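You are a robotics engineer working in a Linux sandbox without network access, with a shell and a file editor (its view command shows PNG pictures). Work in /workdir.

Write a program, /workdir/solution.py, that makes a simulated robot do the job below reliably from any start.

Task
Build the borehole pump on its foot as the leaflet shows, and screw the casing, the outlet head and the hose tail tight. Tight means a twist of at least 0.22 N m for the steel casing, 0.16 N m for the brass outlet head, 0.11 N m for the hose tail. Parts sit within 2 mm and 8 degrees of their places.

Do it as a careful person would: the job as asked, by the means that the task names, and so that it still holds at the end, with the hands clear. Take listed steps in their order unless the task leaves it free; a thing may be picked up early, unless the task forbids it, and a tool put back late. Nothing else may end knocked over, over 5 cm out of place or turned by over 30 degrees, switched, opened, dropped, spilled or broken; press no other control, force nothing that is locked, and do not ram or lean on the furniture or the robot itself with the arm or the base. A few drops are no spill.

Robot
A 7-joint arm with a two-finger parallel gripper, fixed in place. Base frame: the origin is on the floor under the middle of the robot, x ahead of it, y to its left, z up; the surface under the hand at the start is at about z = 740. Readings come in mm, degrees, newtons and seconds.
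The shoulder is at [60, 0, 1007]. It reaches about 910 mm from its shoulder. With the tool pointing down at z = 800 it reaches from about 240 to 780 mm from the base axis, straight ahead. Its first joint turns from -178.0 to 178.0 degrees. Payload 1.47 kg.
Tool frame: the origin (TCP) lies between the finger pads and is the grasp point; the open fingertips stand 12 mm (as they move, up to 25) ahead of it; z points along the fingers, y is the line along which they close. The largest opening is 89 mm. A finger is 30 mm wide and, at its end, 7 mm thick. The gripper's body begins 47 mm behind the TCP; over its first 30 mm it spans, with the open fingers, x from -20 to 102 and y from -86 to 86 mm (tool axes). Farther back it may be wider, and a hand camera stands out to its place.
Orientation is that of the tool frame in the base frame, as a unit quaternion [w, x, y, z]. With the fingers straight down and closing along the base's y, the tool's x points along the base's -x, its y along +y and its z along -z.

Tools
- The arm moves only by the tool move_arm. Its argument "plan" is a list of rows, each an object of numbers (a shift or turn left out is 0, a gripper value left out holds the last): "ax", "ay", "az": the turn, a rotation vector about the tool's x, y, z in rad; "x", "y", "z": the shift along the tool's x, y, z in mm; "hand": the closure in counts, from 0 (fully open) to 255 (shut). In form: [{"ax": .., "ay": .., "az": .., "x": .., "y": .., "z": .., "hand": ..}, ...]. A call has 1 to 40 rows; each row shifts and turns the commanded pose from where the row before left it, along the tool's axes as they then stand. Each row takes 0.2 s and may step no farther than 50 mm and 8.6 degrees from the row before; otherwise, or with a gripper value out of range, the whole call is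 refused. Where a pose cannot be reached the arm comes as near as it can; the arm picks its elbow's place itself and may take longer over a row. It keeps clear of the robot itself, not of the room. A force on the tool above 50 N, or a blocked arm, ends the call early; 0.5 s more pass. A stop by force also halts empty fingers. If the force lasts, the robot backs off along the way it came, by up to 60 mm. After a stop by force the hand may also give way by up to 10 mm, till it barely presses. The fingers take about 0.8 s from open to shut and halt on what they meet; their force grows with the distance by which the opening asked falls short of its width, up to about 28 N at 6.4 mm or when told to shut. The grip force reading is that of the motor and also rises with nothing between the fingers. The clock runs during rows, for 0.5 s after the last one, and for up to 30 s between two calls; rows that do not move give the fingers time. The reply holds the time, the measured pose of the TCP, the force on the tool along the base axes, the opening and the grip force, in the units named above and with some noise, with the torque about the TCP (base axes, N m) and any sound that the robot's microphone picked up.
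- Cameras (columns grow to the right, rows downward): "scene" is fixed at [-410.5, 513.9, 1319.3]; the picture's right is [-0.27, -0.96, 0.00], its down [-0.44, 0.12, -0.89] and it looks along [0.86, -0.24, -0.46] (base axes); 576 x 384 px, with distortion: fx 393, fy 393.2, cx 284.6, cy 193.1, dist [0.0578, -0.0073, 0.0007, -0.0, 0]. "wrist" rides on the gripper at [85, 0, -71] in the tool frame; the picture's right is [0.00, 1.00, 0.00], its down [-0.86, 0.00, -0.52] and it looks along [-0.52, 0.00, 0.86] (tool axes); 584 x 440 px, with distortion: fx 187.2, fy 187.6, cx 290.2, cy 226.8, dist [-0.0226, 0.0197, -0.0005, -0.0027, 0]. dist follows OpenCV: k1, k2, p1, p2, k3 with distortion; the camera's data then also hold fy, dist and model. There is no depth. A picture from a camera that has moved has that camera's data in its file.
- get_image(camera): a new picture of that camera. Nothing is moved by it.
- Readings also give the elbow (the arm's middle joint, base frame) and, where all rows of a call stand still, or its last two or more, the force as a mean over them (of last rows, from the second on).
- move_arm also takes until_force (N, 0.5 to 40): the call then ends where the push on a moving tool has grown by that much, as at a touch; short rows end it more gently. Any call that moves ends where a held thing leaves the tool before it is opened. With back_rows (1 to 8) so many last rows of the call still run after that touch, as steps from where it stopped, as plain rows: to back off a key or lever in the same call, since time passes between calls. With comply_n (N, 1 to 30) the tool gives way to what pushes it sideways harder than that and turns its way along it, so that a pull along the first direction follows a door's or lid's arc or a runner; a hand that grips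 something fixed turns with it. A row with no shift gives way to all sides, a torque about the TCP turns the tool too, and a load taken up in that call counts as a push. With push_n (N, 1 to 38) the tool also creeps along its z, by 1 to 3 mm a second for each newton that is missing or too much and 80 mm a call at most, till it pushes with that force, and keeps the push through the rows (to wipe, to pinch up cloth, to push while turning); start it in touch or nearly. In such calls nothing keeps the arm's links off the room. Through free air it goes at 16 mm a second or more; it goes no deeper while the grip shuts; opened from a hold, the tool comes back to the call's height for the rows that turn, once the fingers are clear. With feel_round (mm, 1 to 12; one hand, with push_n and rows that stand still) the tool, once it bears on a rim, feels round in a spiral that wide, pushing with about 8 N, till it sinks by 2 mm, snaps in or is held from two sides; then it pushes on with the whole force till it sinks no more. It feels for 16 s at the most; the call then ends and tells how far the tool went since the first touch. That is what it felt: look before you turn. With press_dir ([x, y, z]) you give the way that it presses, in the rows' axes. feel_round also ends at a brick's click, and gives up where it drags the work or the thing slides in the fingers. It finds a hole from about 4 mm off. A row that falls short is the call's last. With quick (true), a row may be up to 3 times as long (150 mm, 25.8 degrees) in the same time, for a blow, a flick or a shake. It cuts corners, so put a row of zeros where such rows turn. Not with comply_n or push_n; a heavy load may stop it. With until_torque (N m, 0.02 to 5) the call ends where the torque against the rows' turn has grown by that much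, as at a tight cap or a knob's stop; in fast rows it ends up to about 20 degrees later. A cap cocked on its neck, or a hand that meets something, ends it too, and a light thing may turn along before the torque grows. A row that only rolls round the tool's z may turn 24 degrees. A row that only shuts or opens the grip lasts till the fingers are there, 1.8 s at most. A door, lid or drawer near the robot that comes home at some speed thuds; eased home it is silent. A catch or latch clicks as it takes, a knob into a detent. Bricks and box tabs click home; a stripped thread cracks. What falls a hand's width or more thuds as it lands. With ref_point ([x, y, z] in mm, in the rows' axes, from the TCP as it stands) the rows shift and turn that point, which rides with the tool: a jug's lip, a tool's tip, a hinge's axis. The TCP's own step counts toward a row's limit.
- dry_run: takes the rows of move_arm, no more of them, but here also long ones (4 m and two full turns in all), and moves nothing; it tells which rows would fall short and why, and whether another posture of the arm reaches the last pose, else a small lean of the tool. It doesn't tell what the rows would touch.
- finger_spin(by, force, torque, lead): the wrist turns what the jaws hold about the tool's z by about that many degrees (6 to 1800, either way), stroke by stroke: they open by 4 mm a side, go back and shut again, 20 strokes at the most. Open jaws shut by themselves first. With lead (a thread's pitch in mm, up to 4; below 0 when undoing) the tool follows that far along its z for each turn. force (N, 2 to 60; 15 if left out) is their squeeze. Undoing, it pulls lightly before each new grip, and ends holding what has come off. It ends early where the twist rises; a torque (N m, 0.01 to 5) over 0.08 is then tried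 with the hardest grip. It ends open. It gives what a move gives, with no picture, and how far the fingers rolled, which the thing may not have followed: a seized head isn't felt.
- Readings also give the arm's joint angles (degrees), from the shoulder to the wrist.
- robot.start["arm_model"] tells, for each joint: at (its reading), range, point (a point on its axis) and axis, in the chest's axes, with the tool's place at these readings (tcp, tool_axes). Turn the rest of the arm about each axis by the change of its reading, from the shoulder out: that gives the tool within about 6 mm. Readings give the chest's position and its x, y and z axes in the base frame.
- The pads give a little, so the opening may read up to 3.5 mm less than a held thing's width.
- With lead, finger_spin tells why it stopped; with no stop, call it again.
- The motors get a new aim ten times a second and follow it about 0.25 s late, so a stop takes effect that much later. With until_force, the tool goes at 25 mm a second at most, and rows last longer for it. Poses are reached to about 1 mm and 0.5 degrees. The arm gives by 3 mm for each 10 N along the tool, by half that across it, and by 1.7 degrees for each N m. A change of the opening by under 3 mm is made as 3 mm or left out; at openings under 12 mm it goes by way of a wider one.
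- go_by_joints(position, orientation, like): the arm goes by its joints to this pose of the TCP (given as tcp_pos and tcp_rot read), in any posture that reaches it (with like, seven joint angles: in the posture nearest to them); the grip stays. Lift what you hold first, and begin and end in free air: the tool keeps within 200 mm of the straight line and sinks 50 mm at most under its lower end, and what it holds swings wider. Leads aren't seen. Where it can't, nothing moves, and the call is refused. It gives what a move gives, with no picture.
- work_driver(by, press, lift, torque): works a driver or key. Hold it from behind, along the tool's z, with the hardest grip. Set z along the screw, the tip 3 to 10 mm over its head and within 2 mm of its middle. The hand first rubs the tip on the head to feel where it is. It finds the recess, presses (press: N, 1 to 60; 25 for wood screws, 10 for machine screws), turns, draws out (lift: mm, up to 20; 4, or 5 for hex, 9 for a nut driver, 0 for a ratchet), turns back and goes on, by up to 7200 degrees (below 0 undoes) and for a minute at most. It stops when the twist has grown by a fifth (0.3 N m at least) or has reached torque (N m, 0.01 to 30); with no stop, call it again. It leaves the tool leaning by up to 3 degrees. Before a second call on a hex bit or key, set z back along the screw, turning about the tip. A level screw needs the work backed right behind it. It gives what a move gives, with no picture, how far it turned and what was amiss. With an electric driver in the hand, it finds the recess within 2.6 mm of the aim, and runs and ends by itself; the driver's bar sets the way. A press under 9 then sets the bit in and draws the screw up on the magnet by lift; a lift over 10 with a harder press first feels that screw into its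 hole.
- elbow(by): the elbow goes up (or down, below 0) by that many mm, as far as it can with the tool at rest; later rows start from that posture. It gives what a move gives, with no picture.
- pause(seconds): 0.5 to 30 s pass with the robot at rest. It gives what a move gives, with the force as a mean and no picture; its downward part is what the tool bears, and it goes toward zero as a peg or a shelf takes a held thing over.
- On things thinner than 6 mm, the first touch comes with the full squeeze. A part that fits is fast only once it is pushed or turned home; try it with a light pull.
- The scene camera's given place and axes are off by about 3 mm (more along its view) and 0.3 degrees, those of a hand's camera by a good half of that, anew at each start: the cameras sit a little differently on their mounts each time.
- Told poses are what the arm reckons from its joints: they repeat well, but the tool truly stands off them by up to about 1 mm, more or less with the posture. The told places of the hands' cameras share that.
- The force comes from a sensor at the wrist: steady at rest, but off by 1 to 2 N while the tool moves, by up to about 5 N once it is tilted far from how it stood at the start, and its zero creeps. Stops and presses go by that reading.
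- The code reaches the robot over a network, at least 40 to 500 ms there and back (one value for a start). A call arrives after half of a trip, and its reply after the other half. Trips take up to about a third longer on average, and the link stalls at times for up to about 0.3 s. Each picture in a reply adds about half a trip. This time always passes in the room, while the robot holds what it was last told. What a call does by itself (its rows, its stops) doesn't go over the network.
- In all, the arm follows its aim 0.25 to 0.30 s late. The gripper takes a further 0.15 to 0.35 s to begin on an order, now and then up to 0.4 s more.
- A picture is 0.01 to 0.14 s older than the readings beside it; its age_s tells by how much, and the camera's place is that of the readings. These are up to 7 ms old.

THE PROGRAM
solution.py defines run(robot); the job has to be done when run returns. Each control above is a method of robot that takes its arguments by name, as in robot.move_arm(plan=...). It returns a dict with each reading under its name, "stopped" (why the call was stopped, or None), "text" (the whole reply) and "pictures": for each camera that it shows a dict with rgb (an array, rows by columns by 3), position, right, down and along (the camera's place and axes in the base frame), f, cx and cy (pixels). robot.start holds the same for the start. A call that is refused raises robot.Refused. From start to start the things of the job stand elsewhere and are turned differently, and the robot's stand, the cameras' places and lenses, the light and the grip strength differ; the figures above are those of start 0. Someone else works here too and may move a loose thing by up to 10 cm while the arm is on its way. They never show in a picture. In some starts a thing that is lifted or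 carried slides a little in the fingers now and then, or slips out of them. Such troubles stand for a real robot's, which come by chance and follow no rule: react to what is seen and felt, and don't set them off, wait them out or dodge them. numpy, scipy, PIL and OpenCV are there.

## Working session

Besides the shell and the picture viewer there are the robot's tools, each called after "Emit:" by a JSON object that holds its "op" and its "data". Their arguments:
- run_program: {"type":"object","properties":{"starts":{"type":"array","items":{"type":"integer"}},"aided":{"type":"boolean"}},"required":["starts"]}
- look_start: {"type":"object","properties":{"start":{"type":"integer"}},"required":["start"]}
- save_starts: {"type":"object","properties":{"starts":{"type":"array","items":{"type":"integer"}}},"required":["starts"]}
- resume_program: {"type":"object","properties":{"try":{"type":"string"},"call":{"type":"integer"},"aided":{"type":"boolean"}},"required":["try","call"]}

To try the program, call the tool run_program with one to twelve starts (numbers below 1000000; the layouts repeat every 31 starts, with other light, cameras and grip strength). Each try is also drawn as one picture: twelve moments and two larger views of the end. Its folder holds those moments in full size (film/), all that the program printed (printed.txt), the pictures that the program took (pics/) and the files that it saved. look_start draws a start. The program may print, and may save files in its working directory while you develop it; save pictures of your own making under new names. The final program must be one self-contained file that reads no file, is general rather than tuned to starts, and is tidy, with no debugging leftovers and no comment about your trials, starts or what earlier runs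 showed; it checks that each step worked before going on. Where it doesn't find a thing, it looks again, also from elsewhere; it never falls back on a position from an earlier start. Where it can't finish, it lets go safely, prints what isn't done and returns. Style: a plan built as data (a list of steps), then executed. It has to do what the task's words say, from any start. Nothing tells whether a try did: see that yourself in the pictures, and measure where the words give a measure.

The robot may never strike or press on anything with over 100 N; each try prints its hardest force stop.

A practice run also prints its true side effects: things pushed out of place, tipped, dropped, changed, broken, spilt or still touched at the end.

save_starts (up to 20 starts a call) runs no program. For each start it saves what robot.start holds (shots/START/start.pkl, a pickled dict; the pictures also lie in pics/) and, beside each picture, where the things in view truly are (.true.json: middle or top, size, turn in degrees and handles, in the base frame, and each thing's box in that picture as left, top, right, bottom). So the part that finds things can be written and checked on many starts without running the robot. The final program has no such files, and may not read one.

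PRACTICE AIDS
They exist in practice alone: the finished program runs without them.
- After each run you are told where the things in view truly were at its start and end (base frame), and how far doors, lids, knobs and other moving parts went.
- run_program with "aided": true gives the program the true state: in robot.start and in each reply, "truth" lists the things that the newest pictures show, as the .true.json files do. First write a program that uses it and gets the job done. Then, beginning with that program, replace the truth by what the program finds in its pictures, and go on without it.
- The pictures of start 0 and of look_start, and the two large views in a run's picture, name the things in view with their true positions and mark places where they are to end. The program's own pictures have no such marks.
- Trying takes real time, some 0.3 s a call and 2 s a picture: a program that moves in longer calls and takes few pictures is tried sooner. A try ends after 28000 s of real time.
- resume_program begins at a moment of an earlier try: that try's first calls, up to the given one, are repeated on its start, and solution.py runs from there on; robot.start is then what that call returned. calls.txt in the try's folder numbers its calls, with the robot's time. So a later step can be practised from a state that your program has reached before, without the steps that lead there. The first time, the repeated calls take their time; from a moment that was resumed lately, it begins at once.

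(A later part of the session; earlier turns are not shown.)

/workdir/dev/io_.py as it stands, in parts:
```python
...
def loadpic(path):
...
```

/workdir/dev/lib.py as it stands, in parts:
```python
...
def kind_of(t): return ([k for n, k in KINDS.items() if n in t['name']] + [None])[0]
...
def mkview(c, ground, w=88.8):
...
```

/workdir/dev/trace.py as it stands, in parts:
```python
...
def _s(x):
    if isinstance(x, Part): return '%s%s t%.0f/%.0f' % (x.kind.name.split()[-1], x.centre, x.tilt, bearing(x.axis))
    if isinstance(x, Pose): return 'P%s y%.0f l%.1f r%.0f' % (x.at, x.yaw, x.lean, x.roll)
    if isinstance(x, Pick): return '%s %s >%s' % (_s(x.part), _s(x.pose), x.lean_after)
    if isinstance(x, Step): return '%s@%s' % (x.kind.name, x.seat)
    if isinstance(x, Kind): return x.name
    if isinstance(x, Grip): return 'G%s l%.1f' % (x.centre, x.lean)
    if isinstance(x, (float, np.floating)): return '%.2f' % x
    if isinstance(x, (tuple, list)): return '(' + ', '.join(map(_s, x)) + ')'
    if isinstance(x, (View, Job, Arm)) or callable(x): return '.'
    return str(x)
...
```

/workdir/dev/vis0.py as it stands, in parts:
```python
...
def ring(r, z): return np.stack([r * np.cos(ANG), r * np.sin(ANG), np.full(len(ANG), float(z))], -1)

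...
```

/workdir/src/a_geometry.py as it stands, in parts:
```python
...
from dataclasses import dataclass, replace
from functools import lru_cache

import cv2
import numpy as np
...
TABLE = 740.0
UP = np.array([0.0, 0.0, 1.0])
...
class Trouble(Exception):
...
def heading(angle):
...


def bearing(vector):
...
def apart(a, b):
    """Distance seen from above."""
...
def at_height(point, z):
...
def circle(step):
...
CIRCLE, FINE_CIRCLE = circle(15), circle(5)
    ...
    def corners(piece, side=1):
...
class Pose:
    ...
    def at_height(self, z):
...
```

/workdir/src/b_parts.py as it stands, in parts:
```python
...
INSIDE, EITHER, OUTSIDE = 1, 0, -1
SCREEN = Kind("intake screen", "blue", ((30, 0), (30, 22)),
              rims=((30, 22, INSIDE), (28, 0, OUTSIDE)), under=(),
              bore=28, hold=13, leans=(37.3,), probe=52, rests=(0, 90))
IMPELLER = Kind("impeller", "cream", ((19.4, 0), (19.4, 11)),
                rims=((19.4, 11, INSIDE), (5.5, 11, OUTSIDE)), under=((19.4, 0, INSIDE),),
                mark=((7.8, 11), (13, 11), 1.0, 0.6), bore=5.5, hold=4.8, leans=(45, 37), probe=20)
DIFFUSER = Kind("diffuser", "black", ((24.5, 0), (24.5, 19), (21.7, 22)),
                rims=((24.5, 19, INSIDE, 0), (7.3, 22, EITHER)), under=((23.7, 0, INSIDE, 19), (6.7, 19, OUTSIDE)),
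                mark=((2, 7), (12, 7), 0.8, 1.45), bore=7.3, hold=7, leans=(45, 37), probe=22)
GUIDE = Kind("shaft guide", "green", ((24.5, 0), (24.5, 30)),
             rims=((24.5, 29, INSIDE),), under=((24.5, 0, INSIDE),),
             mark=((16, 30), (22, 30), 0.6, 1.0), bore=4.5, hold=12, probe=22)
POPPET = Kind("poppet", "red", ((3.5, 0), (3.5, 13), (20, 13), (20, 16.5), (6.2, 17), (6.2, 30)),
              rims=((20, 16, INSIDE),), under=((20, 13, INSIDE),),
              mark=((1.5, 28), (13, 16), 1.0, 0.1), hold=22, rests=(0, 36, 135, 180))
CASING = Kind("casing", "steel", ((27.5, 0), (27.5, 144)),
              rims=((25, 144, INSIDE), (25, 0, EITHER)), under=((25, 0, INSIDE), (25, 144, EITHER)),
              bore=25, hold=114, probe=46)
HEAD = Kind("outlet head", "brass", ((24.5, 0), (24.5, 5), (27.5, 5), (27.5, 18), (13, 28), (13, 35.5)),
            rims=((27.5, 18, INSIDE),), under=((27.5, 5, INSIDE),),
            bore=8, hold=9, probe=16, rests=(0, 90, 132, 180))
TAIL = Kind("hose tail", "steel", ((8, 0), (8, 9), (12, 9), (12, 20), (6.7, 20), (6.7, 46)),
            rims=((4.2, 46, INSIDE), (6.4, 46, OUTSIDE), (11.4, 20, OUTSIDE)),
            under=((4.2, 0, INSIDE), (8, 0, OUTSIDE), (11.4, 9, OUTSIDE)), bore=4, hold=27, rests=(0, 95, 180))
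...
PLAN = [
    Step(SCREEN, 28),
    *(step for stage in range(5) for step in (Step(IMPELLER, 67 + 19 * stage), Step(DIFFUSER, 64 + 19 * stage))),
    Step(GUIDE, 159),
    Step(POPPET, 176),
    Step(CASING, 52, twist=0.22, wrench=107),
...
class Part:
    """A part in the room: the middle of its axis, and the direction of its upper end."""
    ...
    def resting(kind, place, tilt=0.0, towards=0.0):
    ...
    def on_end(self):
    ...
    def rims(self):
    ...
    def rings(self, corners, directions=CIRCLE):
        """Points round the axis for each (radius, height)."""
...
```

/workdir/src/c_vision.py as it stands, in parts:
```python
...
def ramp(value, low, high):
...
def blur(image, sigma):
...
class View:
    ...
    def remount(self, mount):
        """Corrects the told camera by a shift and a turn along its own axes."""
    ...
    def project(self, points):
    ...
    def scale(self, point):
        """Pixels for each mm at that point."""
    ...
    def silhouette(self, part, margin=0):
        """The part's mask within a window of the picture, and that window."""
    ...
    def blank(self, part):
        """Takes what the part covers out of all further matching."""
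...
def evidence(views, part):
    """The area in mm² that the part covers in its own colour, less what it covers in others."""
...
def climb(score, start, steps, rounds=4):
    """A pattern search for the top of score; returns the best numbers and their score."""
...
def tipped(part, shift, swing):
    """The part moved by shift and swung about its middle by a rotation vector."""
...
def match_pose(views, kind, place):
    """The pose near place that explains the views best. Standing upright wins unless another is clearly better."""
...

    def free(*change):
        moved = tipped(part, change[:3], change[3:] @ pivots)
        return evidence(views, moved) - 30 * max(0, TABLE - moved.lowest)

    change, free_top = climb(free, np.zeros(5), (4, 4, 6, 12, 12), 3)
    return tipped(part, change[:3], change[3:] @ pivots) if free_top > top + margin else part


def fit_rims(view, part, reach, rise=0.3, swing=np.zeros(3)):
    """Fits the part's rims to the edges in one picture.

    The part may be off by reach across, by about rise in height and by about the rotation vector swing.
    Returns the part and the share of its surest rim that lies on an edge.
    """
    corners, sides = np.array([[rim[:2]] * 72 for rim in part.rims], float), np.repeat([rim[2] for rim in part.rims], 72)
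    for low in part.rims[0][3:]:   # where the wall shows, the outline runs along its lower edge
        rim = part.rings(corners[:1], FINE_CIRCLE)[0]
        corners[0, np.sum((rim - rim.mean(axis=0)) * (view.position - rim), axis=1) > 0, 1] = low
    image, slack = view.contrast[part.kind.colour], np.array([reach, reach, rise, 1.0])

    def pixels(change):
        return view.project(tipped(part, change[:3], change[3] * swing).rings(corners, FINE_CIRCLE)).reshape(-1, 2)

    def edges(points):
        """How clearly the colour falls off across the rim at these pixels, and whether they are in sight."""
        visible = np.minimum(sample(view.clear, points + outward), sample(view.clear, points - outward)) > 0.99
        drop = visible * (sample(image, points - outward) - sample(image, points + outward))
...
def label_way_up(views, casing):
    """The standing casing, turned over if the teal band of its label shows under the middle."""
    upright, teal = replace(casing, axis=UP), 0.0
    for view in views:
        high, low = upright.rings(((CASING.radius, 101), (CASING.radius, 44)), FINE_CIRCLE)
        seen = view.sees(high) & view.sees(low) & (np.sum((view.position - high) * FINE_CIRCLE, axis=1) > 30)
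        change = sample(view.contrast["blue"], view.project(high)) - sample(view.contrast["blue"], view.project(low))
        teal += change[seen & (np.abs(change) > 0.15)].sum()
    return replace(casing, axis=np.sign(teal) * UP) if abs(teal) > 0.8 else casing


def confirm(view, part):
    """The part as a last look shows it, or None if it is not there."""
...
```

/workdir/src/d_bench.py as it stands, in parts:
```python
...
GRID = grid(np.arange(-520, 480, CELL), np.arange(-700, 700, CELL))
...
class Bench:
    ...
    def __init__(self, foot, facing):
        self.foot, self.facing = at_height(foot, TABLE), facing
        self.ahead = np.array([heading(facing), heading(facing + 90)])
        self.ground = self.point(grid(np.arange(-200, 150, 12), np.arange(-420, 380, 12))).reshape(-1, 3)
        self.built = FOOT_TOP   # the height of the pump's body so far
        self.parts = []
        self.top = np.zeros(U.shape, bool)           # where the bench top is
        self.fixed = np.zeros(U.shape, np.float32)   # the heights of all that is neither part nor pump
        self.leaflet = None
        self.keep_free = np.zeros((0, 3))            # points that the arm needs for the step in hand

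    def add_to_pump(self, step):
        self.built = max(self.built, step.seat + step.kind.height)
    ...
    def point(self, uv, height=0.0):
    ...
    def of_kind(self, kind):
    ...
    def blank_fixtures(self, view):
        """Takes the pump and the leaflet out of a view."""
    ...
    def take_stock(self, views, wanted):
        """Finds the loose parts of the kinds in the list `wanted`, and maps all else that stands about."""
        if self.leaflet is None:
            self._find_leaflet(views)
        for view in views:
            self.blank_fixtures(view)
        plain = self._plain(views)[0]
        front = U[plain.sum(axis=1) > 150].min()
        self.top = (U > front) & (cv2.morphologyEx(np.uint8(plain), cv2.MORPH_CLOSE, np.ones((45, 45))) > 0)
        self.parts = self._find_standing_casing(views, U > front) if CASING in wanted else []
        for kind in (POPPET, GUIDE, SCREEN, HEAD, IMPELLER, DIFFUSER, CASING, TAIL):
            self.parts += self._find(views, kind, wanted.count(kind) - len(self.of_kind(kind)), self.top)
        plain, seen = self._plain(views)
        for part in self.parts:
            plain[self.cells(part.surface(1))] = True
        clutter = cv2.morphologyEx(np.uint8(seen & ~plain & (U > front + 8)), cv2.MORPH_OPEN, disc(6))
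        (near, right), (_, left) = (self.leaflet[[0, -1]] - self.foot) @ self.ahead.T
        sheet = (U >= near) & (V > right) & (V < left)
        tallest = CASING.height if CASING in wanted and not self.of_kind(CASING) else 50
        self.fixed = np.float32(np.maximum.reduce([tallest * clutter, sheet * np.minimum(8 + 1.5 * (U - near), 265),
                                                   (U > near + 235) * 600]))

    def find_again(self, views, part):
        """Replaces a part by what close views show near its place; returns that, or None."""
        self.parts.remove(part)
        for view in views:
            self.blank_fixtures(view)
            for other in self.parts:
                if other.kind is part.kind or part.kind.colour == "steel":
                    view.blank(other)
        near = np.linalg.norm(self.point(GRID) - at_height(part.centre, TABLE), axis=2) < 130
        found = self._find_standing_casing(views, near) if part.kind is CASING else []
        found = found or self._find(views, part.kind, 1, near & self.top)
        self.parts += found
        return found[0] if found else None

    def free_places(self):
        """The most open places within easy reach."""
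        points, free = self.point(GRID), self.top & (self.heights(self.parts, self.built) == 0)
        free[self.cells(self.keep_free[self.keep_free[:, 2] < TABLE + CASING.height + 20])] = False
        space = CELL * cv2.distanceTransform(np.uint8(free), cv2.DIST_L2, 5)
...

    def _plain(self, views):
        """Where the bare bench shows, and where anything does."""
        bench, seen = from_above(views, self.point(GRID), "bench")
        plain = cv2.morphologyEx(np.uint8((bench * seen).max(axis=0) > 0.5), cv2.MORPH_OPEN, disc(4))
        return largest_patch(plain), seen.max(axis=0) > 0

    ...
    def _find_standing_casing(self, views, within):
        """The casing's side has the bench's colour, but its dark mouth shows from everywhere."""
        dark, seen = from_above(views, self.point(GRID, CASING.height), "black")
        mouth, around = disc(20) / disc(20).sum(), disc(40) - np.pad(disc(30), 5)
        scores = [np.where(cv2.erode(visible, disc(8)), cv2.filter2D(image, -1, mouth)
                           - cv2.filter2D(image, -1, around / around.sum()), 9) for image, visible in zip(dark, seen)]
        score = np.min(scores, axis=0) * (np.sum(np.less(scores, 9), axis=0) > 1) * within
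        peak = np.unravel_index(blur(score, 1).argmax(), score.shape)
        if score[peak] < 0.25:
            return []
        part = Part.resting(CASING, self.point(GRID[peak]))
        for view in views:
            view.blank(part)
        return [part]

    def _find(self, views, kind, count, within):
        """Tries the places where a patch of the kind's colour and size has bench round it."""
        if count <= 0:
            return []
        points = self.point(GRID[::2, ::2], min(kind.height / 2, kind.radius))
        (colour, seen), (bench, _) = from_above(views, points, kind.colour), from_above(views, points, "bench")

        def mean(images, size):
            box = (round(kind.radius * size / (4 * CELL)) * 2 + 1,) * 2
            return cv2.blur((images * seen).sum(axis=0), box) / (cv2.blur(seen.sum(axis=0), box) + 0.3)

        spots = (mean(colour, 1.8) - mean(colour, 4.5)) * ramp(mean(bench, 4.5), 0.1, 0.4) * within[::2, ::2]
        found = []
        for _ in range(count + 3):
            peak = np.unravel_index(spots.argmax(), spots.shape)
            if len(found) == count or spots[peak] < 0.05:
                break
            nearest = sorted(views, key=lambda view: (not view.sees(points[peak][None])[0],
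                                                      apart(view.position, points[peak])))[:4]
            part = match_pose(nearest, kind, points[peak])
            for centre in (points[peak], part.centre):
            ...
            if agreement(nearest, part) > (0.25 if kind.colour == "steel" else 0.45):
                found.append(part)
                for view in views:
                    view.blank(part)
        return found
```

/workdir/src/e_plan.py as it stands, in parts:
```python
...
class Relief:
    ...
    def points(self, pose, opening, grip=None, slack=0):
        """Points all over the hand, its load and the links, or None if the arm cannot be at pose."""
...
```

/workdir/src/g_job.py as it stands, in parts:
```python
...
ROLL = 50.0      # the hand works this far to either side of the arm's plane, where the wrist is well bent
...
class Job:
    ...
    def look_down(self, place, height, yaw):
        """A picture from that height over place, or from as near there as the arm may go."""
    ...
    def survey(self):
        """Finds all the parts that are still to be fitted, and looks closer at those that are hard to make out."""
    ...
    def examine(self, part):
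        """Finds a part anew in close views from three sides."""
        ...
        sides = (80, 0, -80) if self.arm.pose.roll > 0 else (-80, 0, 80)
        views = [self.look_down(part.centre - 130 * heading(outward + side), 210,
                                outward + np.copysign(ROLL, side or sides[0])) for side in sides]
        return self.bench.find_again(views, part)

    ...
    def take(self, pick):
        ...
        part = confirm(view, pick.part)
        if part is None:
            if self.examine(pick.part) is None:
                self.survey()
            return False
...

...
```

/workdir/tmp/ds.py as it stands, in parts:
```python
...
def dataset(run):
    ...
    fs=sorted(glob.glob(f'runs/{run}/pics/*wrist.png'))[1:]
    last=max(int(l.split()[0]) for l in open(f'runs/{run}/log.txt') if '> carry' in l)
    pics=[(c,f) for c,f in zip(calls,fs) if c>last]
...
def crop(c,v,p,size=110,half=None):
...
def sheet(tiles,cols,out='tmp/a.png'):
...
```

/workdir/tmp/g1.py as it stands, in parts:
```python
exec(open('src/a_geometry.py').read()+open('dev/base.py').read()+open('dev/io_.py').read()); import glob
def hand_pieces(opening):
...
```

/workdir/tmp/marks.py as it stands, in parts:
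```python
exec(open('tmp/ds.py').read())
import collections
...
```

```bash
cd /workdir && cat tmp/q.py; cat tmp/mock.py | head -80; grep -c . runs/029_start3/log.txt; grep "examine" runs/029_start3/log.txt | cut -c1-260 | tail -22
```

```text
src=open('tmp/marks.py').read().replace("(1,2,6,8,15,18)","(1,2,6,8,18)"); exec(src[:src.index('R=[]')])
np.set_printoptions(precision=2)
D=[(tilt>90,bearing(np.array([v.position[2]-p.centre[2],apart(v.position,p.centre)])),v,p) for k,tilt,v,p,run in S if k is DIFFUSER and not (run=='030_start12' and apart(p.centre,(584,91))<8)]
for under in (((22,0,INSIDE),(6.9,19,OUTSIDE)),((22.5,0,INSIDE),(6.9,19,OUTSIDE)),((6.9,19,OUTSIDE),(23.5,0,INSIDE,19)),((6.5,20,OUTSIDE),(23.5,0,INSIDE,19))):
    K=replace(DIFFUSER,under=under); print(under)
    for fl in (1,0):
      for ob in (0,1):
        A=np.array([(lambda q,s:[s,apart(q.centre,p.centre)])(*fit_rims(v,Part.resting(K,p.centre,180),6)) for f,o,v,p in D if f==fl and (o>22)==ob]); print('  ',fl,ob,'share',np.percentile(A[:,0],[0,10,50,100]),'err',np.percentile(A[:,1],[50,90,100]))
for fl in (0,1):
  for ob in (0,1):
    A=[]
    for f,o,v,p in D:
        if f==fl and (o>22)==ob:
            q,_=fit_rims(v,Part.resting(DIFFUSER,p.centre,180*fl),6); q=replace(q,axis=UP); im=v.contrast['bright']; r=lambda a,h:ring_values(v,im,q,a,h)
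            A.append([r(3,21).mean()/r(13,21).mean(),r(5,22).mean()/r(12,22).mean(),r(4,19).mean()/r(16,21).mean(),100*np.abs(np.fft.rfft(r(13,21)+r(15,21)+r(17,21)))[9]/r(15,21).sum()/3, r(15,21).std()/r(15,21).mean()])
    print(fl,ob); print(np.percentile(A,[0,10,90,100],axis=0).T.ravel())
# kinematic dry test of the planning on all layouts (truth in place of vision)
_n=__name__; __name__='x'; exec(open('tmp/v2.py').read()); __name__=_n
B=json.load(open('dev/bench.json'))
class FakeArm(Arm):
    def __init__(s,st):
        s.reading=dict(st); s.kinematics=Kinematics(st); s.pose=Arm.measured.fget(s); s.job=None; s.log=[]; s.bad=0
    measured=property(lambda s:s.pose)
    def _rows(s,poses,**o):
        for p in poses:
            if s.kinematics.link_points(p,SLACK) is None:
                s.bad+=1
                if s.kinematics.solve(p) is None: s.log.append('UNREACH')
        s.pose=poses[-1]; s.reading['stopped']=None
    def lower(s,goal,force,gently=0): s._rows(s.pose.way_to(goal,10)); return 0
    def jump(s,g):
        if s.kinematics.solve(g) is None: s.log.append('JUMP')
        s.pose=g
    def set_opening(s,w): s.reading['opening']=w
class FakeJob(Job):
    def __init__(s,n):
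        real=(sorted(glob.glob(f'runs/0[2-9]?_start{n}/bench*.pkl'))+[''])[0][5:].split('/')[0]
        s.arm=FakeArm(start(n)); s.todo=list(PLAN); s.grip=None; b=s.bench=Bench(B[str(n)][0],B[str(n)][1])
        for t in truth(n):
            k=kind_of(t)
            if k and not any(apart(p.centre,t['centre'])<3 and p.kind is k for p in b.parts):
                b.parts.append(Part(k,np.array(t['centre'],float),turn(t['tilt']*heading(t['yaw']))@UP))
        r=load_bench('028_start18'); b.top=r.top; b.fixed=r.fixed; s.tried=[]
        for p in b.parts: b.fixed[np.linalg.norm(b.point(GRID)-at_height(p.centre,TABLE),axis=2)<p.kind.radius+3]=0
        if real: s.bench=load_bench(real)
    def take(s,pick):
        s.clear_away(pick.opening); s.arm.cruise(pick.pose.raised(HOVER)); s.arm.lower(pick.pose,5)
        r=s.relief([p for p in s.bench.parts if p is not pick.part]).room(pick.pose,pick.opening)
        if pick.lean_after is not None or r<4: s.arm.log.append('%s%s room %d roll %.0f lean %.0f>%s'%(pick.part.kind.name.split()[-1][:4],'!'*(pick.gap<GAP),r,pick.pose.roll,pick.pose.lean,pick.lean_after))
        s.grip=Grip.of(pick.part,pick.pose,pick.width); s.bench.parts.remove(pick.part); return True
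    def examine(s,part):
        s.bench.parts.remove(part); rest=min(part.kind.rests,key=lambda r:abs(r-part.tilt)); s.bench.parts.append(Part.resting(part.kind,part.centre,rest,bearing(part.axis)))
    def carry(s,goal):
        Job.carry(s,goal)
    def insert(s,step):
        b=s.bench; entry=max(SHAFT_TIP,b.built)+8-step.landing; L=lambda y:s.grip.upright(b.foot+step.landing*UP,y)
        y=s.best_yaw(L,s.grip.width+12); s.carry(L(y).shifted(entry*UP-70*heading(y)))
        if step.kind is IMPELLER: y=s.best_yaw(L,s.grip.width+12,y+np.random.uniform(-30,30)+np.array([0,-60,60]))
        s.arm.move(L(y).raised(entry),L(y)); s.release(); s.gauge(step.kind,step.landing,12)
    def gauge(s,kind,seat,above): return Job.gauge(s,DIFFUSER if kind is SCREEN else kind,seat,above)
    def screw(s,step,h): s.set_wrench(step,h); s.gauge(step.kind,step.seat,12)
ATTEMPTS=1
if __name__!="__main__": sys.argv=["",]; range31=[]
else: range31=range(31)
for n in (map(int,sys.argv[1:]) if sys.argv[1:] else range31):
    j=FakeJob(n); t=time.time(); n0=len(j.bench.parts)
    for st in PLAN:
        if not j.bench.of_kind(st.kind): continue
        bad=j.arm.bad
        try: j.fit(st)
        except Trouble as e: j.grip=None; j.arm.log.append('FAIL '+st.kind.name)
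        if j.arm.bad>bad: j.arm.log.append('uneasy %s %d'%(st.kind.name,j.arm.bad-bad))
    print(n,n0,'%.0fs'%(time.time()-t),'; '.join(dict.fromkeys(j.arm.log)),flush=True)
79
50   examine(poppet[465.3 484.8 755. ] t0/0) -> poppet[464.7 485.4 755. ] t0/0 [('d poppet', [466.0, 486.0, 755.0], -96.0, 0)]
64   examine(tail[174.  432.7 763. ] t0/0) -> tail[173.4 432.7 763. ] t0/0 [('ose tail', [173.0, 433.0, 763.0], -41.0, 0)]
231   examine(poppet[448.9 477.9 755. ] t0/0) -> poppet[448.9 478.5 755. ] t0/0 [('d poppet', [450.0, 479.0, 755.0], -73.0, 0)]
245   examine(tail[282.7 447.2 752. ] t90/120) -> tail[278.7 448.2 752. ] t90/124 [('ose tail', [280.0, 450.0, 751.0], 36.0, 99)]
257   examine(casing[833.8 197.8 812. ] t0/0) -> casing[835.7 195.2 788. ] t0/0 [('l casing', [832.0, 196.0, 812.0], -5.0, 0)]
271   examine(guide[578.8 414.8 755. ] t0/0) -> guide[578.2 414.8 755. ] t0/0 [('ft guide', [578.0, 415.0, 755.0], -4.0, 180)]
285   examine(screen[424.9 229.2 751. ] t0/0) -> screen[424.9 229.2 751. ] t0/0 [('e screen', [425.0, 230.0, 751.0], 12.0, 0)]
299   examine(head[732.3 228.8 757.8] t0/0) -> head[732.6 228.5 757.8] t0/0 [('let head', [733.0, 229.0, 758.0], -163.0, 0)]
313   examine(impeller[218.4 345.7 745.5] t0/0) -> impeller[219.3 346.  745.5] t0/0 [('impeller', [220.0, 346.0, 746.0], -24.0, 0)]
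327   examine(impeller[408.1 433.8 745.5] t0/0) -> impeller[408.7 433.2 745.5] t0/0 [('impeller', [409.0, 434.0, 746.0], -59.0, 0)]
341   examine(impeller[565.5 102.7 745.5] t0/0) -> impeller[565.8 103.  745.5] t0/0 [('impeller', [566.0, 104.0, 746.0], 159.0, 0)]
355   examine(impeller[408.1 525.  745.5] t0/0) -> impeller[408.1 523.7 745.5] t0/0 [('impeller', [408.0, 524.0, 745.0], -41.0, 0)]
369   examine(impeller[350.9 412.4 745.5] t0/0) -> impeller[351.6 411.8 745.5] t0/0 [('impeller', [352.0, 412.0, 746.0], -121.0, 0)]
383   examine(diffuser[568.2 288.4 751. ] t0/0) -> diffuser[567.9 288.7 751. ] t0/0 [('diffuser', [567.0, 290.0, 751.0], -141.0, 180)]
397   examine(diffuser[539.4 146.3 751. ] t0/0) -> diffuser[539.7 146.7 751. ] t0/0 [('diffuser', [540.0, 147.0, 751.0], -61.0, 180)]
411   examine(diffuser[658.8 164.1 751. ] t0/0) -> diffuser[656.6 165.  751. ] t0/0 [('diffuser', [657.0, 166.0, 751.0], -44.0, 0)]
425   examine(diffuser[681.1  95.2 751. ] t0/0) -> diffuser[679.9  93.4 751. ] t0/0 [('diffuser', [681.0, 94.0, 751.0], -48.0, 0)]
439   examine(diffuser[699.3 139.2 751. ] t0/0) -> diffuser[699.3 139.8 751. ] t0/0 [('diffuser', [698.0, 139.0, 751.0], -23.0, 180)]
```

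```bash
cd /workdir && cp -r src tmp/src_ctx4 && python - <<'E'
import re
def sub(f,a,b):
    s=open(f).read(); assert s.count(a)==1,(f,a,s.count(a)); open(f,'w').write(s.replace(a,b))
sub('src/b_parts.py','''rims=((24.5, 19, INSIDE, 0), (7.3, 22, EITHER)), under=((23.7, 0, INSIDE, 19), (6.7, 19, OUTSIDE)),
                mark=((2, 7), (12, 7), 0.8, 1.45),''','''rims=((24.5, 19, INSIDE, 0), (7.3, 22, EITHER)), under=((6.7, 19.5, OUTSIDE), (23.5, 0, INSIDE, 19)),
                mark=((5, 22), (12, 22), 0.6, 1.1),''')
sub('src/c_vision.py','''    for low in part.rims[0][3:]:   # where the wall shows, the outline runs along its lower edge
        rim = part.rings(corners[:1], FINE_CIRCLE)[0]
        corners[0, np.sum((rim - rim.mean(axis=0)) * (view.position - rim), axis=1) > 0, 1] = low
''','''    for ring, points, (_, _, _, *low) in zip(corners, part.rings(corners, FINE_CIRCLE), part.rims):
        if low:   # where the wall shows, the outline runs along its lower edge
            ring[np.sum((points - points.mean(axis=0)) * (view.position - points), axis=1) > 0, 1] = low
''')
sub('src/c_vision.py','''    def free(*change):
        moved = tipped(part, change[:3], change[3:] @ pivots)
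        return evidence(views, moved) - 30 * max(0, TABLE - moved.lowest)

    change, free_top = climb(free, np.zeros(5), (4, 4, 6, 12, 12), 3)
    return tipped(part, change[:3], change[3:] @ pivots) if free_top > top + margin else part
''','''    def propped(*change):
        moved = tipped(part, change[:3], change[3:] @ pivots)
        return replace(moved, centre=moved.centre + max(0, TABLE - moved.lowest) * UP)

    change, free_top = climb(lambda *change: evidence(views, propped(*change)), np.zeros(5), (4, 4, 6, 12, 12), 3)
    return propped(*change) if free_top > top + margin else part
''')
sub('src/d_bench.py','''        near = np.linalg.norm(self.point(GRID) - at_height(part.centre, TABLE), axis=2) < 130
        found = self._find_standing_casing(views, near) if part.kind is CASING else []
        found = found or self._find(views, part.kind, 1, near & self.top)
        self.parts += found
        return found[0] if found else None
''','''        near = np.linalg.norm(self.point(GRID) - at_height(part.centre, TABLE), axis=2) < 130
        found = on_end(views, part) or part.kind is CASING and self._find_standing_casing(views, near)
        if not found:
            found = next(self._find(views, part.kind, near & self.top), None)
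            found = found and (on_end(views, found) or found)
        if found and part.kind is CASING:   # its ends are alike, and it rolls onto its label
            found = label_way_up(views, replace(found, axis=found.axis * np.copysign(1, found.axis @ part.axis)))
        self.parts += [found] if found else []
        return found
''')
sub('src/d_bench.py','''        self.parts = self._find_standing_casing(views, U > front) if CASING in wanted else []
        for kind in (POPPET, GUIDE, SCREEN, HEAD, IMPELLER, DIFFUSER, CASING, TAIL):
            self.parts += self._find(views, kind, wanted.count(kind) - len(self.of_kind(kind)), self.top)
''','''        self.parts = []
        if CASING in wanted and (casing := self._find_standing_casing(views, U > front)):
            self._note(views, casing)
        for kind in (POPPET, GUIDE, SCREEN, HEAD, IMPELLER, DIFFUSER, CASING, TAIL):
            for part in islice(self._find(views, kind, self.top), wanted.count(kind) - len(self.of_kind(kind))):
                self._note(views, part)
''')
sub('src/d_bench.py','''    def _plain(self, views):''','''    def _note(self, views, part):
        self.parts.append(part)
        for view in views:
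            view.blank(part)

    def _plain(self, views):''')
sub('src/d_bench.py','''        peak = np.unravel_index(blur(score, 1).argmax(), score.shape)
        if score[peak] < 0.25:
            return []
        part = Part.resting(CASING, self.point(GRID[peak]))
        for view in views:
            view.blank(part)
        return [part]

    def _find(self, views, kind, count, within):
        """Tries the places where a patch of the kind's colour and size has bench round it."""
        if count <= 0:
            return []
''','''        peak = np.unravel_index(blur(score, 1).argmax(), score.shape)
        return on_end(views, Part.resting(CASING, self.point(GRID[peak]))) if score[peak] > 0.25 else None

    def _find(self, views, kind, within):
        """Yields parts of a kind, trying the places where a patch of its colour and size has bench round it."""
''')
sub('src/d_bench.py','''        found = []
        for _ in range(count + 3):
            peak = np.unravel_index(spots.argmax(), spots.shape)
            if len(found) == count or spots[peak] < 0.05:
                break
''','''        misses = 0
        while misses < 4 and spots.max() > 0.05:
            peak = np.unravel_index(spots.argmax(), spots.shape)
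''')
sub('src/d_bench.py','''                found.append(part)
                for view in views:
                    view.blank(part)
        return found
''','''                yield part
            else:
                misses += 1
''')
sub('src/a_geometry.py','from functools import lru_cache\n','from functools import lru_cache\nfrom itertools import islice\n')
sub('src/c_vision.py','''    """The standing casing, turned over if the teal band of its label shows under the middle."""
    upright, teal = replace(casing, axis=UP), 0.0
    for view in views:
''','''    """The casing, turned over if it stands with the teal band of its label under the middle."""
    upright, teal = replace(casing, axis=UP), 0.0
    for view in views if casing.on_end else ():
''')
sub('src/g_job.py','''        views = [self.look_down(part.centre - 130 * heading(outward + side), 210,
                                outward + np.copysign(ROLL, side or sides[0])) for side in sides]
''','''        tall = 2 * (part.centre[2] - TABLE)
        views = [self.look_down(part.centre - (125 + 0.2 * tall) * heading(outward + side), 185 + tall,
                                outward + np.copysign(ROLL, side or sides[0])) for side in sides]
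''')
sub('src/g_job.py','''        if part is None:
            if self.examine(pick.part) is None:
''','''        if part is None or part.axis @ pick.part.axis < 0.99:
            if self.examine(part or pick.part, pick.part) is None:
''')
E
grep -n "examine\|find_again" src/*.py
```

```text
src/d_bench.py:102:    def find_again(self, views, part):
src/g_job.py:71:                self.examine(part)
src/g_job.py:73:    def examine(self, part):
src/g_job.py:81:        return self.bench.find_again(views, part)
src/g_job.py:149:            if self.examine(part or pick.part, pick.part) is None:
src/g_job.py:193:        self.examine(part)
```

```bash
cd /workdir && python - <<'E'
def sub(f,a,b):
    s=open(f).read(); assert s.count(a)==1,(f,a,s.count(a)); open(f,'w').write(s.replace(a,b))
sub('src/g_job.py','''        if part is None or part.axis @ pick.part.axis < 0.99:
            if self.examine(part or pick.part, pick.part) is None:
                self.survey()
            return False
''','''        if part is None:
            if self.examine(pick.part) is None:
                self.survey()
            return False
        if part.axis @ pick.part.axis < 0.99:
            self.bench.parts[self.bench.parts.index(pick.part)] = part
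            return False
''')
E
cat > tmp/ex.py <<'E'
# replays the last survey and the examinations of the scatter runs
exec(open('tmp/ds.py').read())
def sh(p): return '%s%s t%.0f/%.0f'%(p.kind.name.split()[-1],p.centre,p.tilt,bearing(p.axis)) if p else 'None'
def cmp(p,T):
    if not p: return 'NONE'
    t=min([t for t in T if t.kind is p.kind],key=lambda t:np.linalg.norm(t.centre-p.centre),default=None)
    if t is None: return 'NOTRUTH'
    d=np.linalg.norm(t.centre-p.centre); a=np.degrees(np.arccos(np.clip(t.axis@p.axis,-1,1)))
    return 'd%.1f a%.0f %s'%(d,a,('<<<<< true '+sh(t)) if d>3.5 or a>10 else '')
for run in sys.argv[1:]:
    b,pics,T=dataset(run); print('=====',run)
    mk=lambda f:mkview(loadpic(f),b.ground).remount(b.mount)
    t0=time.time(); b.take_stock([mk(f) for _,f in pics[:7]],[s.kind for s in PLAN]); print('stock',len(b.parts),'%.0fs'%(time.time()-t0))
    for p in b.parts:
        if '<<' in cmp(p,T): print('  S',sh(p),cmp(p,T))
    P=dict(pics); calls=sorted(P)
    for l in open(f'runs/{run}/log.txt'):
        w=l.split()
        if w[1].startswith('examine') and int(w[0])>calls[6]:
            i=calls.index(int(w[0])); k=kind_of({'name':w[1].split('(')[1].split('[')[0]}); xyz=np.array(l.split('[')[1].split(']')[0].split(),float)
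            p=min(b.of_kind(k),key=lambda p:apart(p.centre,xyz),default=None)
            if p is None or apart(p.centre,xyz)>40: print('  skip',k.name,xyz); continue
            t0=time.time(); q=b.find_again([mk(P[c]) for c in calls[i-2:i+1]],p); print('  E',sh(p),'->',sh(q),cmp(q,T),'%.0fs'%(time.time()-t0))
    for c in calls[-16:]:
        v=mk(P[c]); p=min(b.parts,key=lambda p:apart(p.centre,v.position))
        if apart(p.centre,v.position)<30:
            q=confirm(v,p)
            if not q or '<<' in cmp(q,T): print('  C',sh(p),'->',sh(q),cmp(q,T))
E
(python tmp/ex.py 029_start3 030_start5 > tmp/e1.txt 2>&1 &) ; python tmp/ex.py 030_start12 030_start4 > tmp/e2.txt 2>&1; sleep 5; cat tmp/e1.txt tmp/e2.txt
```

```text
===== 029_start3
stock 16 3s
  S guide[578.8 414.8 755. ] t0/0 d0.8 a180 <<<<< true guide[578. 415. 755.] t180/-94
  S diffuser[539.4 146.3 751. ] t0/0 d0.9 a180 <<<<< true diffuser[540. 147. 751.] t180/-151
  S diffuser[568.2 288.4 751. ] t0/0 d1.9 a180 <<<<< true diffuser[567. 290. 751.] t180/129
  S diffuser[699.3 139.2 751. ] t0/0 d1.4 a180 <<<<< true diffuser[698. 139. 751.] t180/-113
  S tail[281.5 447.2 751.7] t95/120 d3.3 a165 <<<<< true tail[280. 450. 751.] t99/-54
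  E poppet[449.3 478.2 755. ] t0/0 -> poppet[448.  478.3 755. ] t0/0 d2.1 a0  0s
  E tail[281.5 447.2 751.7] t95/120 -> tail[278.7 448.2 751.7] t95/124 d2.4 a166 <<<<< true tail[280. 450. 751.] t99/-54 1s
  E casing[831.4 195.5 811.9] t0/0 -> casing[829.5 196.1 811.8] t0/0 d2.5 a0  0s
  E guide[578.8 414.8 755. ] t0/0 -> guide[577.6 413.6 755. ] t180/-180 d1.5 a0  0s
  E screen[424.9 229.2 751. ] t0/0 -> screen[424.5 228.4 751.1] t0/0 d1.7 a0  0s
  E head[732.3 228.8 757.8] t0/0 -> head[732.6 228.4 757.6] t0/0 d0.8 a0  0s
  E impeller[218.4 345.7 745.5] t0/0 -> impeller[219.2 345.8 745.5] t0/0 d1.0 a0  0s
  E impeller[408.1 433.8 745.5] t0/0 -> impeller[408.7 432.5 745.5] t0/0 d1.6 a0  0s
  E impeller[565.5 102.7 745.5] t0/0 -> impeller[564.8 103.7 745.5] t0/0 d1.4 a0  0s
  E impeller[408.1 524.3 745.5] t0/0 -> impeller[407.9 523.5 745.4] t0/0 d0.7 a0  0s
  E impeller[350.9 412.4 745.5] t0/0 -> impeller[351.5 411.7 745.5] t0/0 d0.8 a0  0s
  E diffuser[568.2 288.4 751. ] t0/0 -> diffuser[566.6 289.4 751.1] t180/-180 d0.7 a0  0s
  E diffuser[539.4 146.3 751. ] t0/0 -> diffuser[538.7 146.9 751. ] t180/-180 d1.3 a0  0s
  E diffuser[658.8 164.1 751. ] t0/0 -> diffuser[656.8 165.  751. ] t0/0 d1.0 a0  0s
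  E diffuser[681.1  95.2 751. ] t0/0 -> diffuser[680.1  93.1 750.9] t0/0 d1.3 a0  0s
  E diffuser[699.3 139.2 751. ] t0/0 -> diffuser[697.9 139.3 751. ] t180/-180 d0.3 a0  0s
  C tail[278.7 448.2 751.7] t95/124 -> tail[278.7 448.2 751.7] t95/124 d2.4 a166 <<<<< true tail[280. 450. 751.] t99/-54
===== 030_start5
stock 16 4s
  S poppet[381.8 375.4 755. ] t0/0 d0.5 a180 <<<<< true poppet[382. 375. 755.] t180/19
  S guide[656.4  66.2 755. ] t0/0 d0.9 a180 <<<<< true guide[656.  67. 755.] t180/-111
  S impeller[603.4 250.5 745.5] t0/0 d0.8 a180 <<<<< true impeller[603. 250. 745.] t180/-78
  S diffuser[686.8  28.8 751. ] t0/0 d1.8 a180 <<<<< true diffuser[685.  29. 751.] t180/-133
  S diffuser[692.9 -59.3 751. ] t0/0 d0.9 a180 <<<<< true diffuser[692. -59. 751.] t180/-151
  S casing[709.1 190.5 767.5] t90/98 d2.7 a180 <<<<< true casing[710. 193. 768.] t90/-83
  E poppet[381.8 375.4 755. ] t0/0 -> poppet[381.1 375.4 755. ] t180/-180 d0.9 a0  0s
  E screen[490.5 388.5 757.6] t13/-117 -> screen[490.5 389.5 757.2] t12/-104 d0.7 a11 <<<<< true screen[491. 390. 757.] t12/-156 0s
  E head[598.3  83.6 757.8] t180/84 -> head[597.7  84.1 757.8] t180/-180 d1.1 a0  0s
  E tail[243.5 393.4 751.7] t95/-45 -> tail[241.3 393.1 751.7] t95/-45 d2.2 a6  0s
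  skip casing [493.4 244.4 812. ]
  E guide[656.4  66.2 755. ] t0/0 -> guide[655.7  67.  755.1] t180/-180 d0.3 a0  0s
  E impeller[295.6 461.4 745.5] t0/0 -> impeller[295.2 461.1 745.5] t0/0 d1.0 a0  0s
  E impeller[377.3 317.6 745.5] t0/0 -> impeller[377.9 317.2 745.4] t0/0 d0.6 a0  0s
  E impeller[511.4 425.4 745.5] t0/0 -> impeller[510.6 424.9 745.5] t0/0 d0.6 a0  0s
  E impeller[606.  303.9 745.5] t0/0 -> impeller[605.8 302.4 745.5] t0/0 d0.9 a0  0s
  E impeller[603.4 250.5 745.5] t0/0 -> impeller[602.9 250.3 745.5] t180/-180 d0.6 a0  0s
  E diffuser[686.8  28.8 751. ] t0/0 -> diffuser[685.8  29.  751.1] t180/-180 d0.8 a0  0s
  E diffuser[456.  228.5 751. ] t0/0 -> diffuser[454.4 228.2 750.9] t0/0 d0.6 a0  0s
  E diffuser[413.4 156.6 751. ] t0/0 -> diffuser[411.9 156.  750.9] t0/0 d1.0 a0  0s
  E diffuser[692.9 -59.3 751. ] t0/0 -> diffuser[692.8 -58.9 751.1] t180/-180 d0.8 a0  0s
  E diffuser[639.4 -82.4 751. ] t0/0 -> diffuser[639.  -83.7 750.9] t0/0 d0.3 a0  0s
  C screen[490.5 389.5 757.2] t12/-104 -> screen[490.5 389.5 757.2] t12/-104 d0.7 a11 <<<<< true screen[491. 390. 757.] t12/-156
  C diffuser[685.8  29.  751.1] t180/-180 -> None NONE
===== 030_start12
stock 16 4s
  S poppet[493.7 111.5 754.2] t36/-109 d1.8 a68 <<<<< true poppet[492. 111. 754.] t35/105
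  S guide[677.5 102.2 755. ] t0/0 d1.7 a180 <<<<< true guide[676. 103. 755.] t180/18
  S head[560.8 170.2 757.8] t0/0 d2.0 a180 <<<<< true head[560. 172. 758.] t180/122
  S impeller[690.5 -72.5 745.5] t0/0 d2.2 a180 <<<<< true impeller[689. -71. 745.] t180/-8
  S diffuser[585.2  90.7 751. ] t0/0 d1.2 a180 <<<<< true diffuser[584.  91. 751.] t180/-4
  S diffuser[324.4 311.3 751. ] t0/0 d2.5 a180 <<<<< true diffuser[322. 312. 751.] t180/-180
  S casing[731.9 147.8 767.5] t90/-71 d3.2 a177 <<<<< true casing[735. 148. 767.] t90/112
  S tail[315.1 279.2 751.7] t95/128 d325.9 a20 <<<<< true tail[581.  91. 762.] t113/137
  E poppet[493.7 111.5 754.2] t36/-109 -> poppet[492.1 111.2 754.2] t36/-98 d0.3 a69 <<<<< true poppet[492. 111. 754.] t35/105 1s
  E casing[731.9 147.8 767.5] t90/-71 -> casing[723.1 144.8 767.4] t90/-79 d12.3 a169 <<<<< true casing[735. 148. 767.] t90/112 1s
  E tail[315.1 279.2 751.7] t95/128 -> tail[440.3 307.  751.7] t95/-49 d258.0 a151 <<<<< true tail[581.  91. 762.] t113/137 1s
  E guide[677.5 102.2 755. ] t0/0 -> guide[675.5 102.  755. ] t180/-180 d1.1 a0  0s
  E screen[190.1 506.5 751. ] t0/0 -> screen[190.8 507.3 751.1] t0/0 d1.1 a0  0s
  E head[560.8 170.2 757.8] t0/0 -> head[560.4 171.8 757.8] t180/-180 d0.5 a0  0s
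  E impeller[534.1 447.  745.5] t0/0 -> impeller[534.1 445.  745.4] t0/0 d1.1 a0  0s
  E impeller[639.5 127.  745.5] t0/0 -> impeller[638.2 128.3 745.5] t0/0 d1.0 a0  0s
  E impeller[310.1 252.8 745.5] t0/0 -> impeller[309.6 255.4 745.4] t0/0 d0.8 a0  0s
  E impeller[203.2 438.3 745.5] t0/0 -> impeller[204.9 437.7 745.4] t0/0 d1.7 a0  0s
  E impeller[690.5 -72.5 745.5] t0/0 -> impeller[689.2 -70.1 745.5] t180/-180 d1.1 a0  0s
  E diffuser[602.4 239.1 751. ] t0/0 -> diffuser[601.8 239.8 750.9] t0/0 d0.9 a0  0s
  E diffuser[424.2 252.2 751. ] t0/0 -> diffuser[422.6 252.1 750.9] t0/0 d0.6 a0  0s
  E diffuser[585.2  90.7 751. ] t0/0 -> diffuser[581.7  88.6 751. ] t180/-180 d3.4 a0  0s
  E diffuser[324.4 311.3 751. ] t0/0 -> diffuser[322.1 312.2 751. ] t180/-180 d0.2 a0  0s
  E diffuser[372.5 308.6 751. ] t0/0 -> diffuser[371.2 307.1 750.9] t0/0 d0.9 a0  0s
  C poppet[492.1 111.2 754.2] t36/-98 -> poppet[492.1 111.2 754.2] t36/-98 d0.3 a69 <<<<< true poppet[492. 111. 754.] t35/105
  C casing[723.1 144.8 767.4] t90/-79 -> casing[723.1 144.8 767.4] t90/-79 d12.3 a169 <<<<< true casing[735. 148. 767.] t90/112
  C tail[440.3 307.  751.7] t95/-49 -> None NONE
  C diffuser[581.7  88.6 751. ] t180/-180 -> None NONE
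  C diffuser[371.2 307.1 750.9] t0/0 -> None NONE
===== 030_start4
stock 16 4s
  E poppet[572.4 267.8 756.6] t128/-167 -> poppet[572.4 267.5 755.2] t135/-165 NOTRUTH 0s
  E head[649.3  82.2 767.5] t90/-86 -> head[653.4  81.9 767.5] t90/-34 NOTRUTH 0s
  E tail[576.1  71.6 751.7] t95/90 -> tail[574.8  71.7 751.7] t95/82 NOTRUTH 0s
  skip casing [584.7 284.5 812. ]
  E guide[474.6  93.3 755. ] t0/0 -> guide[473.5  93.9 755. ] t0/0 NOTRUTH 0s
  E screen[454.4 427.4 751. ] t0/0 -> screen[454.4 426.8 751.1] t0/0 NOTRUTH 0s
  E impeller[508.2 364.9 745.5] t0/0 -> impeller[508.  363.6 745.4] t0/0 NOTRUTH 0s
  E impeller[185.  475.8 745.5] t0/0 -> impeller[185.4 475.3 745.4] t0/0 NOTRUTH 0s
  E impeller[ 670.  -152.   745.5] t0/0 -> impeller[ 668.8 -150.2  745.5] t0/0 NOTRUTH 0s
  E impeller[385.2 161.1 745.5] t0/0 -> impeller[385.3 161.3 745.4] t0/0 NOTRUTH 0s
  E impeller[218.8 307.1 745.5] t0/0 -> impeller[218.9 307.6 745.4] t0/0 NOTRUTH 0s
  E diffuser[721.5 201.  751. ] t0/0 -> diffuser[721.1 201.  750.9] t0/0 NOTRUTH 0s
  E diffuser[321.7 206.3 751. ] t0/0 -> diffuser[319.7 206.8 750.9] t0/0 NOTRUTH 0s
  E diffuser[349.6 321.6 751. ] t0/0 -> diffuser[348.4 322.2 750.9] t0/0 NOTRUTH 0s
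  E diffuser[696.1  70.5 751. ] t0/0 -> diffuser[694.7  70.8 751. ] t180/-180 NOTRUTH 0s
  E diffuser[618.6 289.2 751. ] t0/0 -> diffuser[618.4 289.4 751.1] t180/-180 NOTRUTH 0s
  C diffuser[618.4 289.4 751.1] t180/-180 -> None NONE
```

```bash
cd /workdir && cat > tmp/q.py <<'E'
exec(open('tmp/ds.py').read())
tiles=[]
def draw(c,v,p,size=220):
    im=crop(c,v,p,size); x,y=v.project(p.centre); h=(max(p.kind.radius,p.kind.height/2)*1.35+4)*v.scale(p.centre)
    for q in v.project(p.rings(p.kind.outline,CIRCLE)).reshape(-1,2): cv2.circle(im,tuple(np.int32((q-(x,y))*size/(2*h)+size/2)),1,(0,0,255),-1)
    return im
for run,ps in (('030_start5',[Part.resting(DIFFUSER,(685.8,29),180),Part.resting(TAIL,(241.3,393.1),95,-45),Part.resting(CASING,(709.1,190.5),90,98)]),('030_start12',[Part.resting(DIFFUSER,(371.2,307.1)),Part.resting(POPPET,(492.1,111.2),36,-98),Part.resting(CASING,(723.1,144.8),90,-79),Part.resting(DIFFUSER,(581.7,88.6),180)]),('029_start3',[Part.resting(TAIL,(278.7,448.2),95,124)]),('030_start4',[Part.resting(DIFFUSER,(618.4,289.4),180),Part.resting(HEAD,(653.4,81.9),90,-34),Part.resting(TAIL,(574.8,71.7),95,82),Part.resting(POPPET,(572.4,267.5),135,-165)])):
    b,pics,T=dataset(run)
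    for p in ps:
        c=min((loadpic(f) for _,f in pics[-16:]),key=lambda c:apart(c['position'],p.centre)); v=mkview(c,b.ground).remount(b.mount)
        tiles.append(draw(c,v,p))
        if p.on_end: print([fit_rims(v,replace(p,axis=a),6)[1] for a in (UP,-UP)],apart(c['position'],p.centre),c['position'][2])
sheet(tiles,4)
E
python tmp/q.py
```

```text
[np.float64(0.4675324675324675), np.float64(0.5974025974025974)] 2.2847319317592096 914.3
[np.float64(0.5844155844155844), np.float64(0.7272727272727273)] 0.6708203932499115 913.2
[np.float64(0.4675324675324675), np.float64(0.23376623376623376)] 4.0607881008493365 915.1
[np.float64(0.09090909090909091), np.float64(0.5844155844155844)] 0.8602325267042997 916.9
```

View /workdir/tmp/a.png

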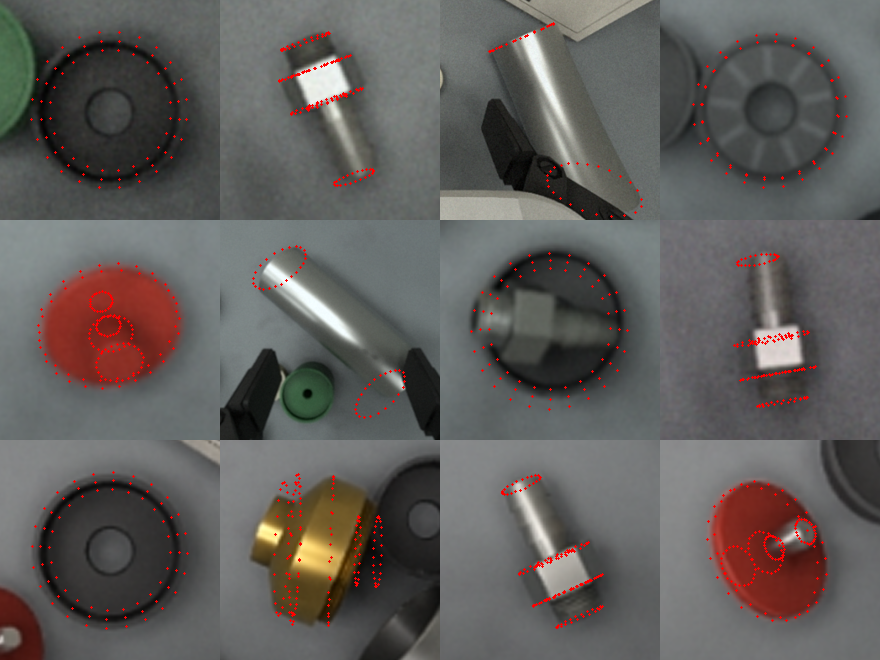

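```bash
cd /workdir && cat > tmp/q.py <<'E'
exec(open('tmp/ds.py').read())
def mkslope(v):
    g=np.array(np.gradient(blur(np.log(v.contrast['bright']+0.1),0.6))); m=np.hypot(*g); v.slope=g*ramp(m,0.01,0.05)/(m+1e-6)
W=0
def evidence(views, part):
    total, doubt = 0.0, 0.35 if part.kind.colour == "steel" else 0.5
    for view in views:
        mask, window = view.silhouette(part,1)
        gain = mask*(view.likeness[part.kind.colour][window] - doubt)
        sc=view.scale(part.centre)
        if W and min(mask.shape)>1: gain=gain+W*sc*np.abs((np.gradient(mask)*view.slope[(slice(None),*window)]).sum(axis=0))
        total += (gain*view.clear[window]).sum() / sc ** 2
    return total
C=[]
for run,ps in (('030_start5',[(TAIL,(241.3,393.1)),(CASING,(709.1,190.5)),(SCREEN,(490.5,389.5))]),('030_start12',[(POPPET,(492.1,111.2)),(CASING,(731.1,147.8))]),('029_start3',[(TAIL,(278.7,448.2))]),('030_start4',[(HEAD,(653.4,81.9)),(TAIL,(574.8,71.7)),(POPPET,(572.4,267.5))])):
    b,pics,T=dataset(run); cs=[loadpic(f) for _,f in pics]
    for k,xy in ps:
        t=min([t for t in T if t.kind is k],key=lambda t:apart(t.centre,xy),default=None)
        ob=sorted([c for c in cs[7:-16] if 90<apart(c['position'],xy)<170],key=lambda c:abs(apart(c['position'],xy)-130))[:3]
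        top=min(cs[-16:],key=lambda c:apart(c['position'],xy))
        vs=[mkview(c,b.ground).remount(b.mount) for c in ob+[top]]
        for v in vs: mkslope(v); b.blank_fixtures(v)
        print(k.name,len(ob),'true',t and (t.centre,round(t.tilt),round(bearing(t.axis))))
        for n in (3,4):
          out=[]
          for W in (0,2,4,8):
            p=match_pose(vs[:n-4 or None] or vs,k,at_height(xy,750)+(4,-3,0)); out.append('%s t%.0f/%.0f'%(p.centre,p.tilt,bearing(p.axis)))
          print('   ',n,' | '.join(out))
E
python tmp/q.py
```

```text
hose tail 3 true (array([242., 395., 751.]), 90, -42)
    3 [242.8 395.1 751.7] t95/-41 | [242.8 395.1 751.7] t95/-41 | [242.2 394.5 751.7] t95/-41 | [242.8 394.5 751.7] t95/-41
    4 [242.2 395.1 751.7] t95/-41 | [241.6 395.1 751.7] t95/-41 | [242.8 395.7 751.7] t95/-38 | [242.8 395.7 751.7] t95/-38
casing 3 true (array([710., 193., 768.]), 90, -83)
    3 [705.6 191.2 767.5] t90/101 | [709.4 192.5 767.5] t90/98 | [709.4 193.1 767.5] t90/98 | [710.  193.1 767.5] t90/98
    4 [698.7 191.2 767.5] t90/94 | [703.6 192.2 767.6] t90/97 | [706.9 192.2 767.3] t90/99 | [709.4 193.  767.3] t90/98
intake screen 3 true (array([491., 390., 757.]), 12, -156)
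    3 [490.  389.2 757.2] t12/-104 | [490.4 389.2 755.8] t9/-108 | [490.4 389.2 754.4] t7/-117 | [490.4 389.9 754.4] t7/-117
    4 [490.4 389.2 757.2] t12/-104 | [490.4 389.2 755.8] t9/-108 | [490.8 389.6 754.4] t7/-117 | [490.8 389.6 754.4] t7/-117
poppet 3 true (array([492., 111., 754.]), 35, 105)
    3 [493.  112.  754.2] t36/-101 | [492.4 111.3 754.2] t36/-98 | [492.4 112.  754.2] t36/-101 | [492.4 112.  754.2] t36/-98
    4 [492.4 111.3 754.2] t36/-101 | [492.4 111.3 754.2] t36/-98 | [492.4 111.3 754.2] t36/-98 | [492.4 111.3 754.2] t36/-98
casing 3 true (array([735., 148., 767.]), 90, 112)
    3 [721.4 148.6 767.5] t90/105 | [721.4 148.6 767.5] t90/-79 | [727.  148.6 767.5] t90/105 | [726.4 144.8 767.5] t90/120
    4 [726.4 141.1 767.5] t90/120 | [726.4 141.1 767.5] t90/120 | [725.7 144.8 767.5] t90/120 | [723.9 143.6 767.5] t90/-79
hose tail 3 true (array([280., 450., 751.]), 99, -54)
    3 [279.6 448.3 751.7] t95/120 | [280.2 448.9 751.7] t95/116 | [280.8 449.6 751.7] t95/116 | [280.8 449.6 751.7] t95/116
    4 [280.2 448.9 751.7] t95/120 | [280.2 449.6 751.7] t95/120 | [279.6 449.6 751.7] t95/120 | [280.8 449.6 751.7] t95/116
outlet head 3 true None
    3 [653.6  82.  767.5] t90/-34 | [654.3  83.3 761.5] t132/-19 | [654.3  83.3 761.5] t132/-19 | [654.3  82.  761.5] t132/-15
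    4 [653.6  83.9 767.5] t90/-30 | [654.3  83.3 761.5] t132/-19 | [651.1  80.8 761.5] t132/-75 | [651.1  80.8 761.5] t132/-75
hose tail 3 true None
    3 [573.8  71.2 751.7] t95/82 | [575.   72.5 751.7] t95/82 | [575.7  71.8 751.7] t95/82 | [575.7  71.8 751.7] t95/82
    4 [575.   71.8 751.7] t95/82 | [575.7  71.8 751.7] t95/82 | [575.7  71.8 751.7] t95/82 | [575.7  71.8 751.7] t95/82
poppet 3 true None
    3 [573.3 267.  755.2] t135/-169 | [572.6 268.2 755.2] t135/-165 | [573.3 268.2 755.2] t135/-165 | [572.6 268.2 755.2] t135/-165
    4 [573.3 268.2 755.2] t135/-169 | [573.3 268.2 755.2] t135/-165 | [572.6 268.2 755.2] t135/-165 | [573.3 268.2 755.2] t135/-165
```

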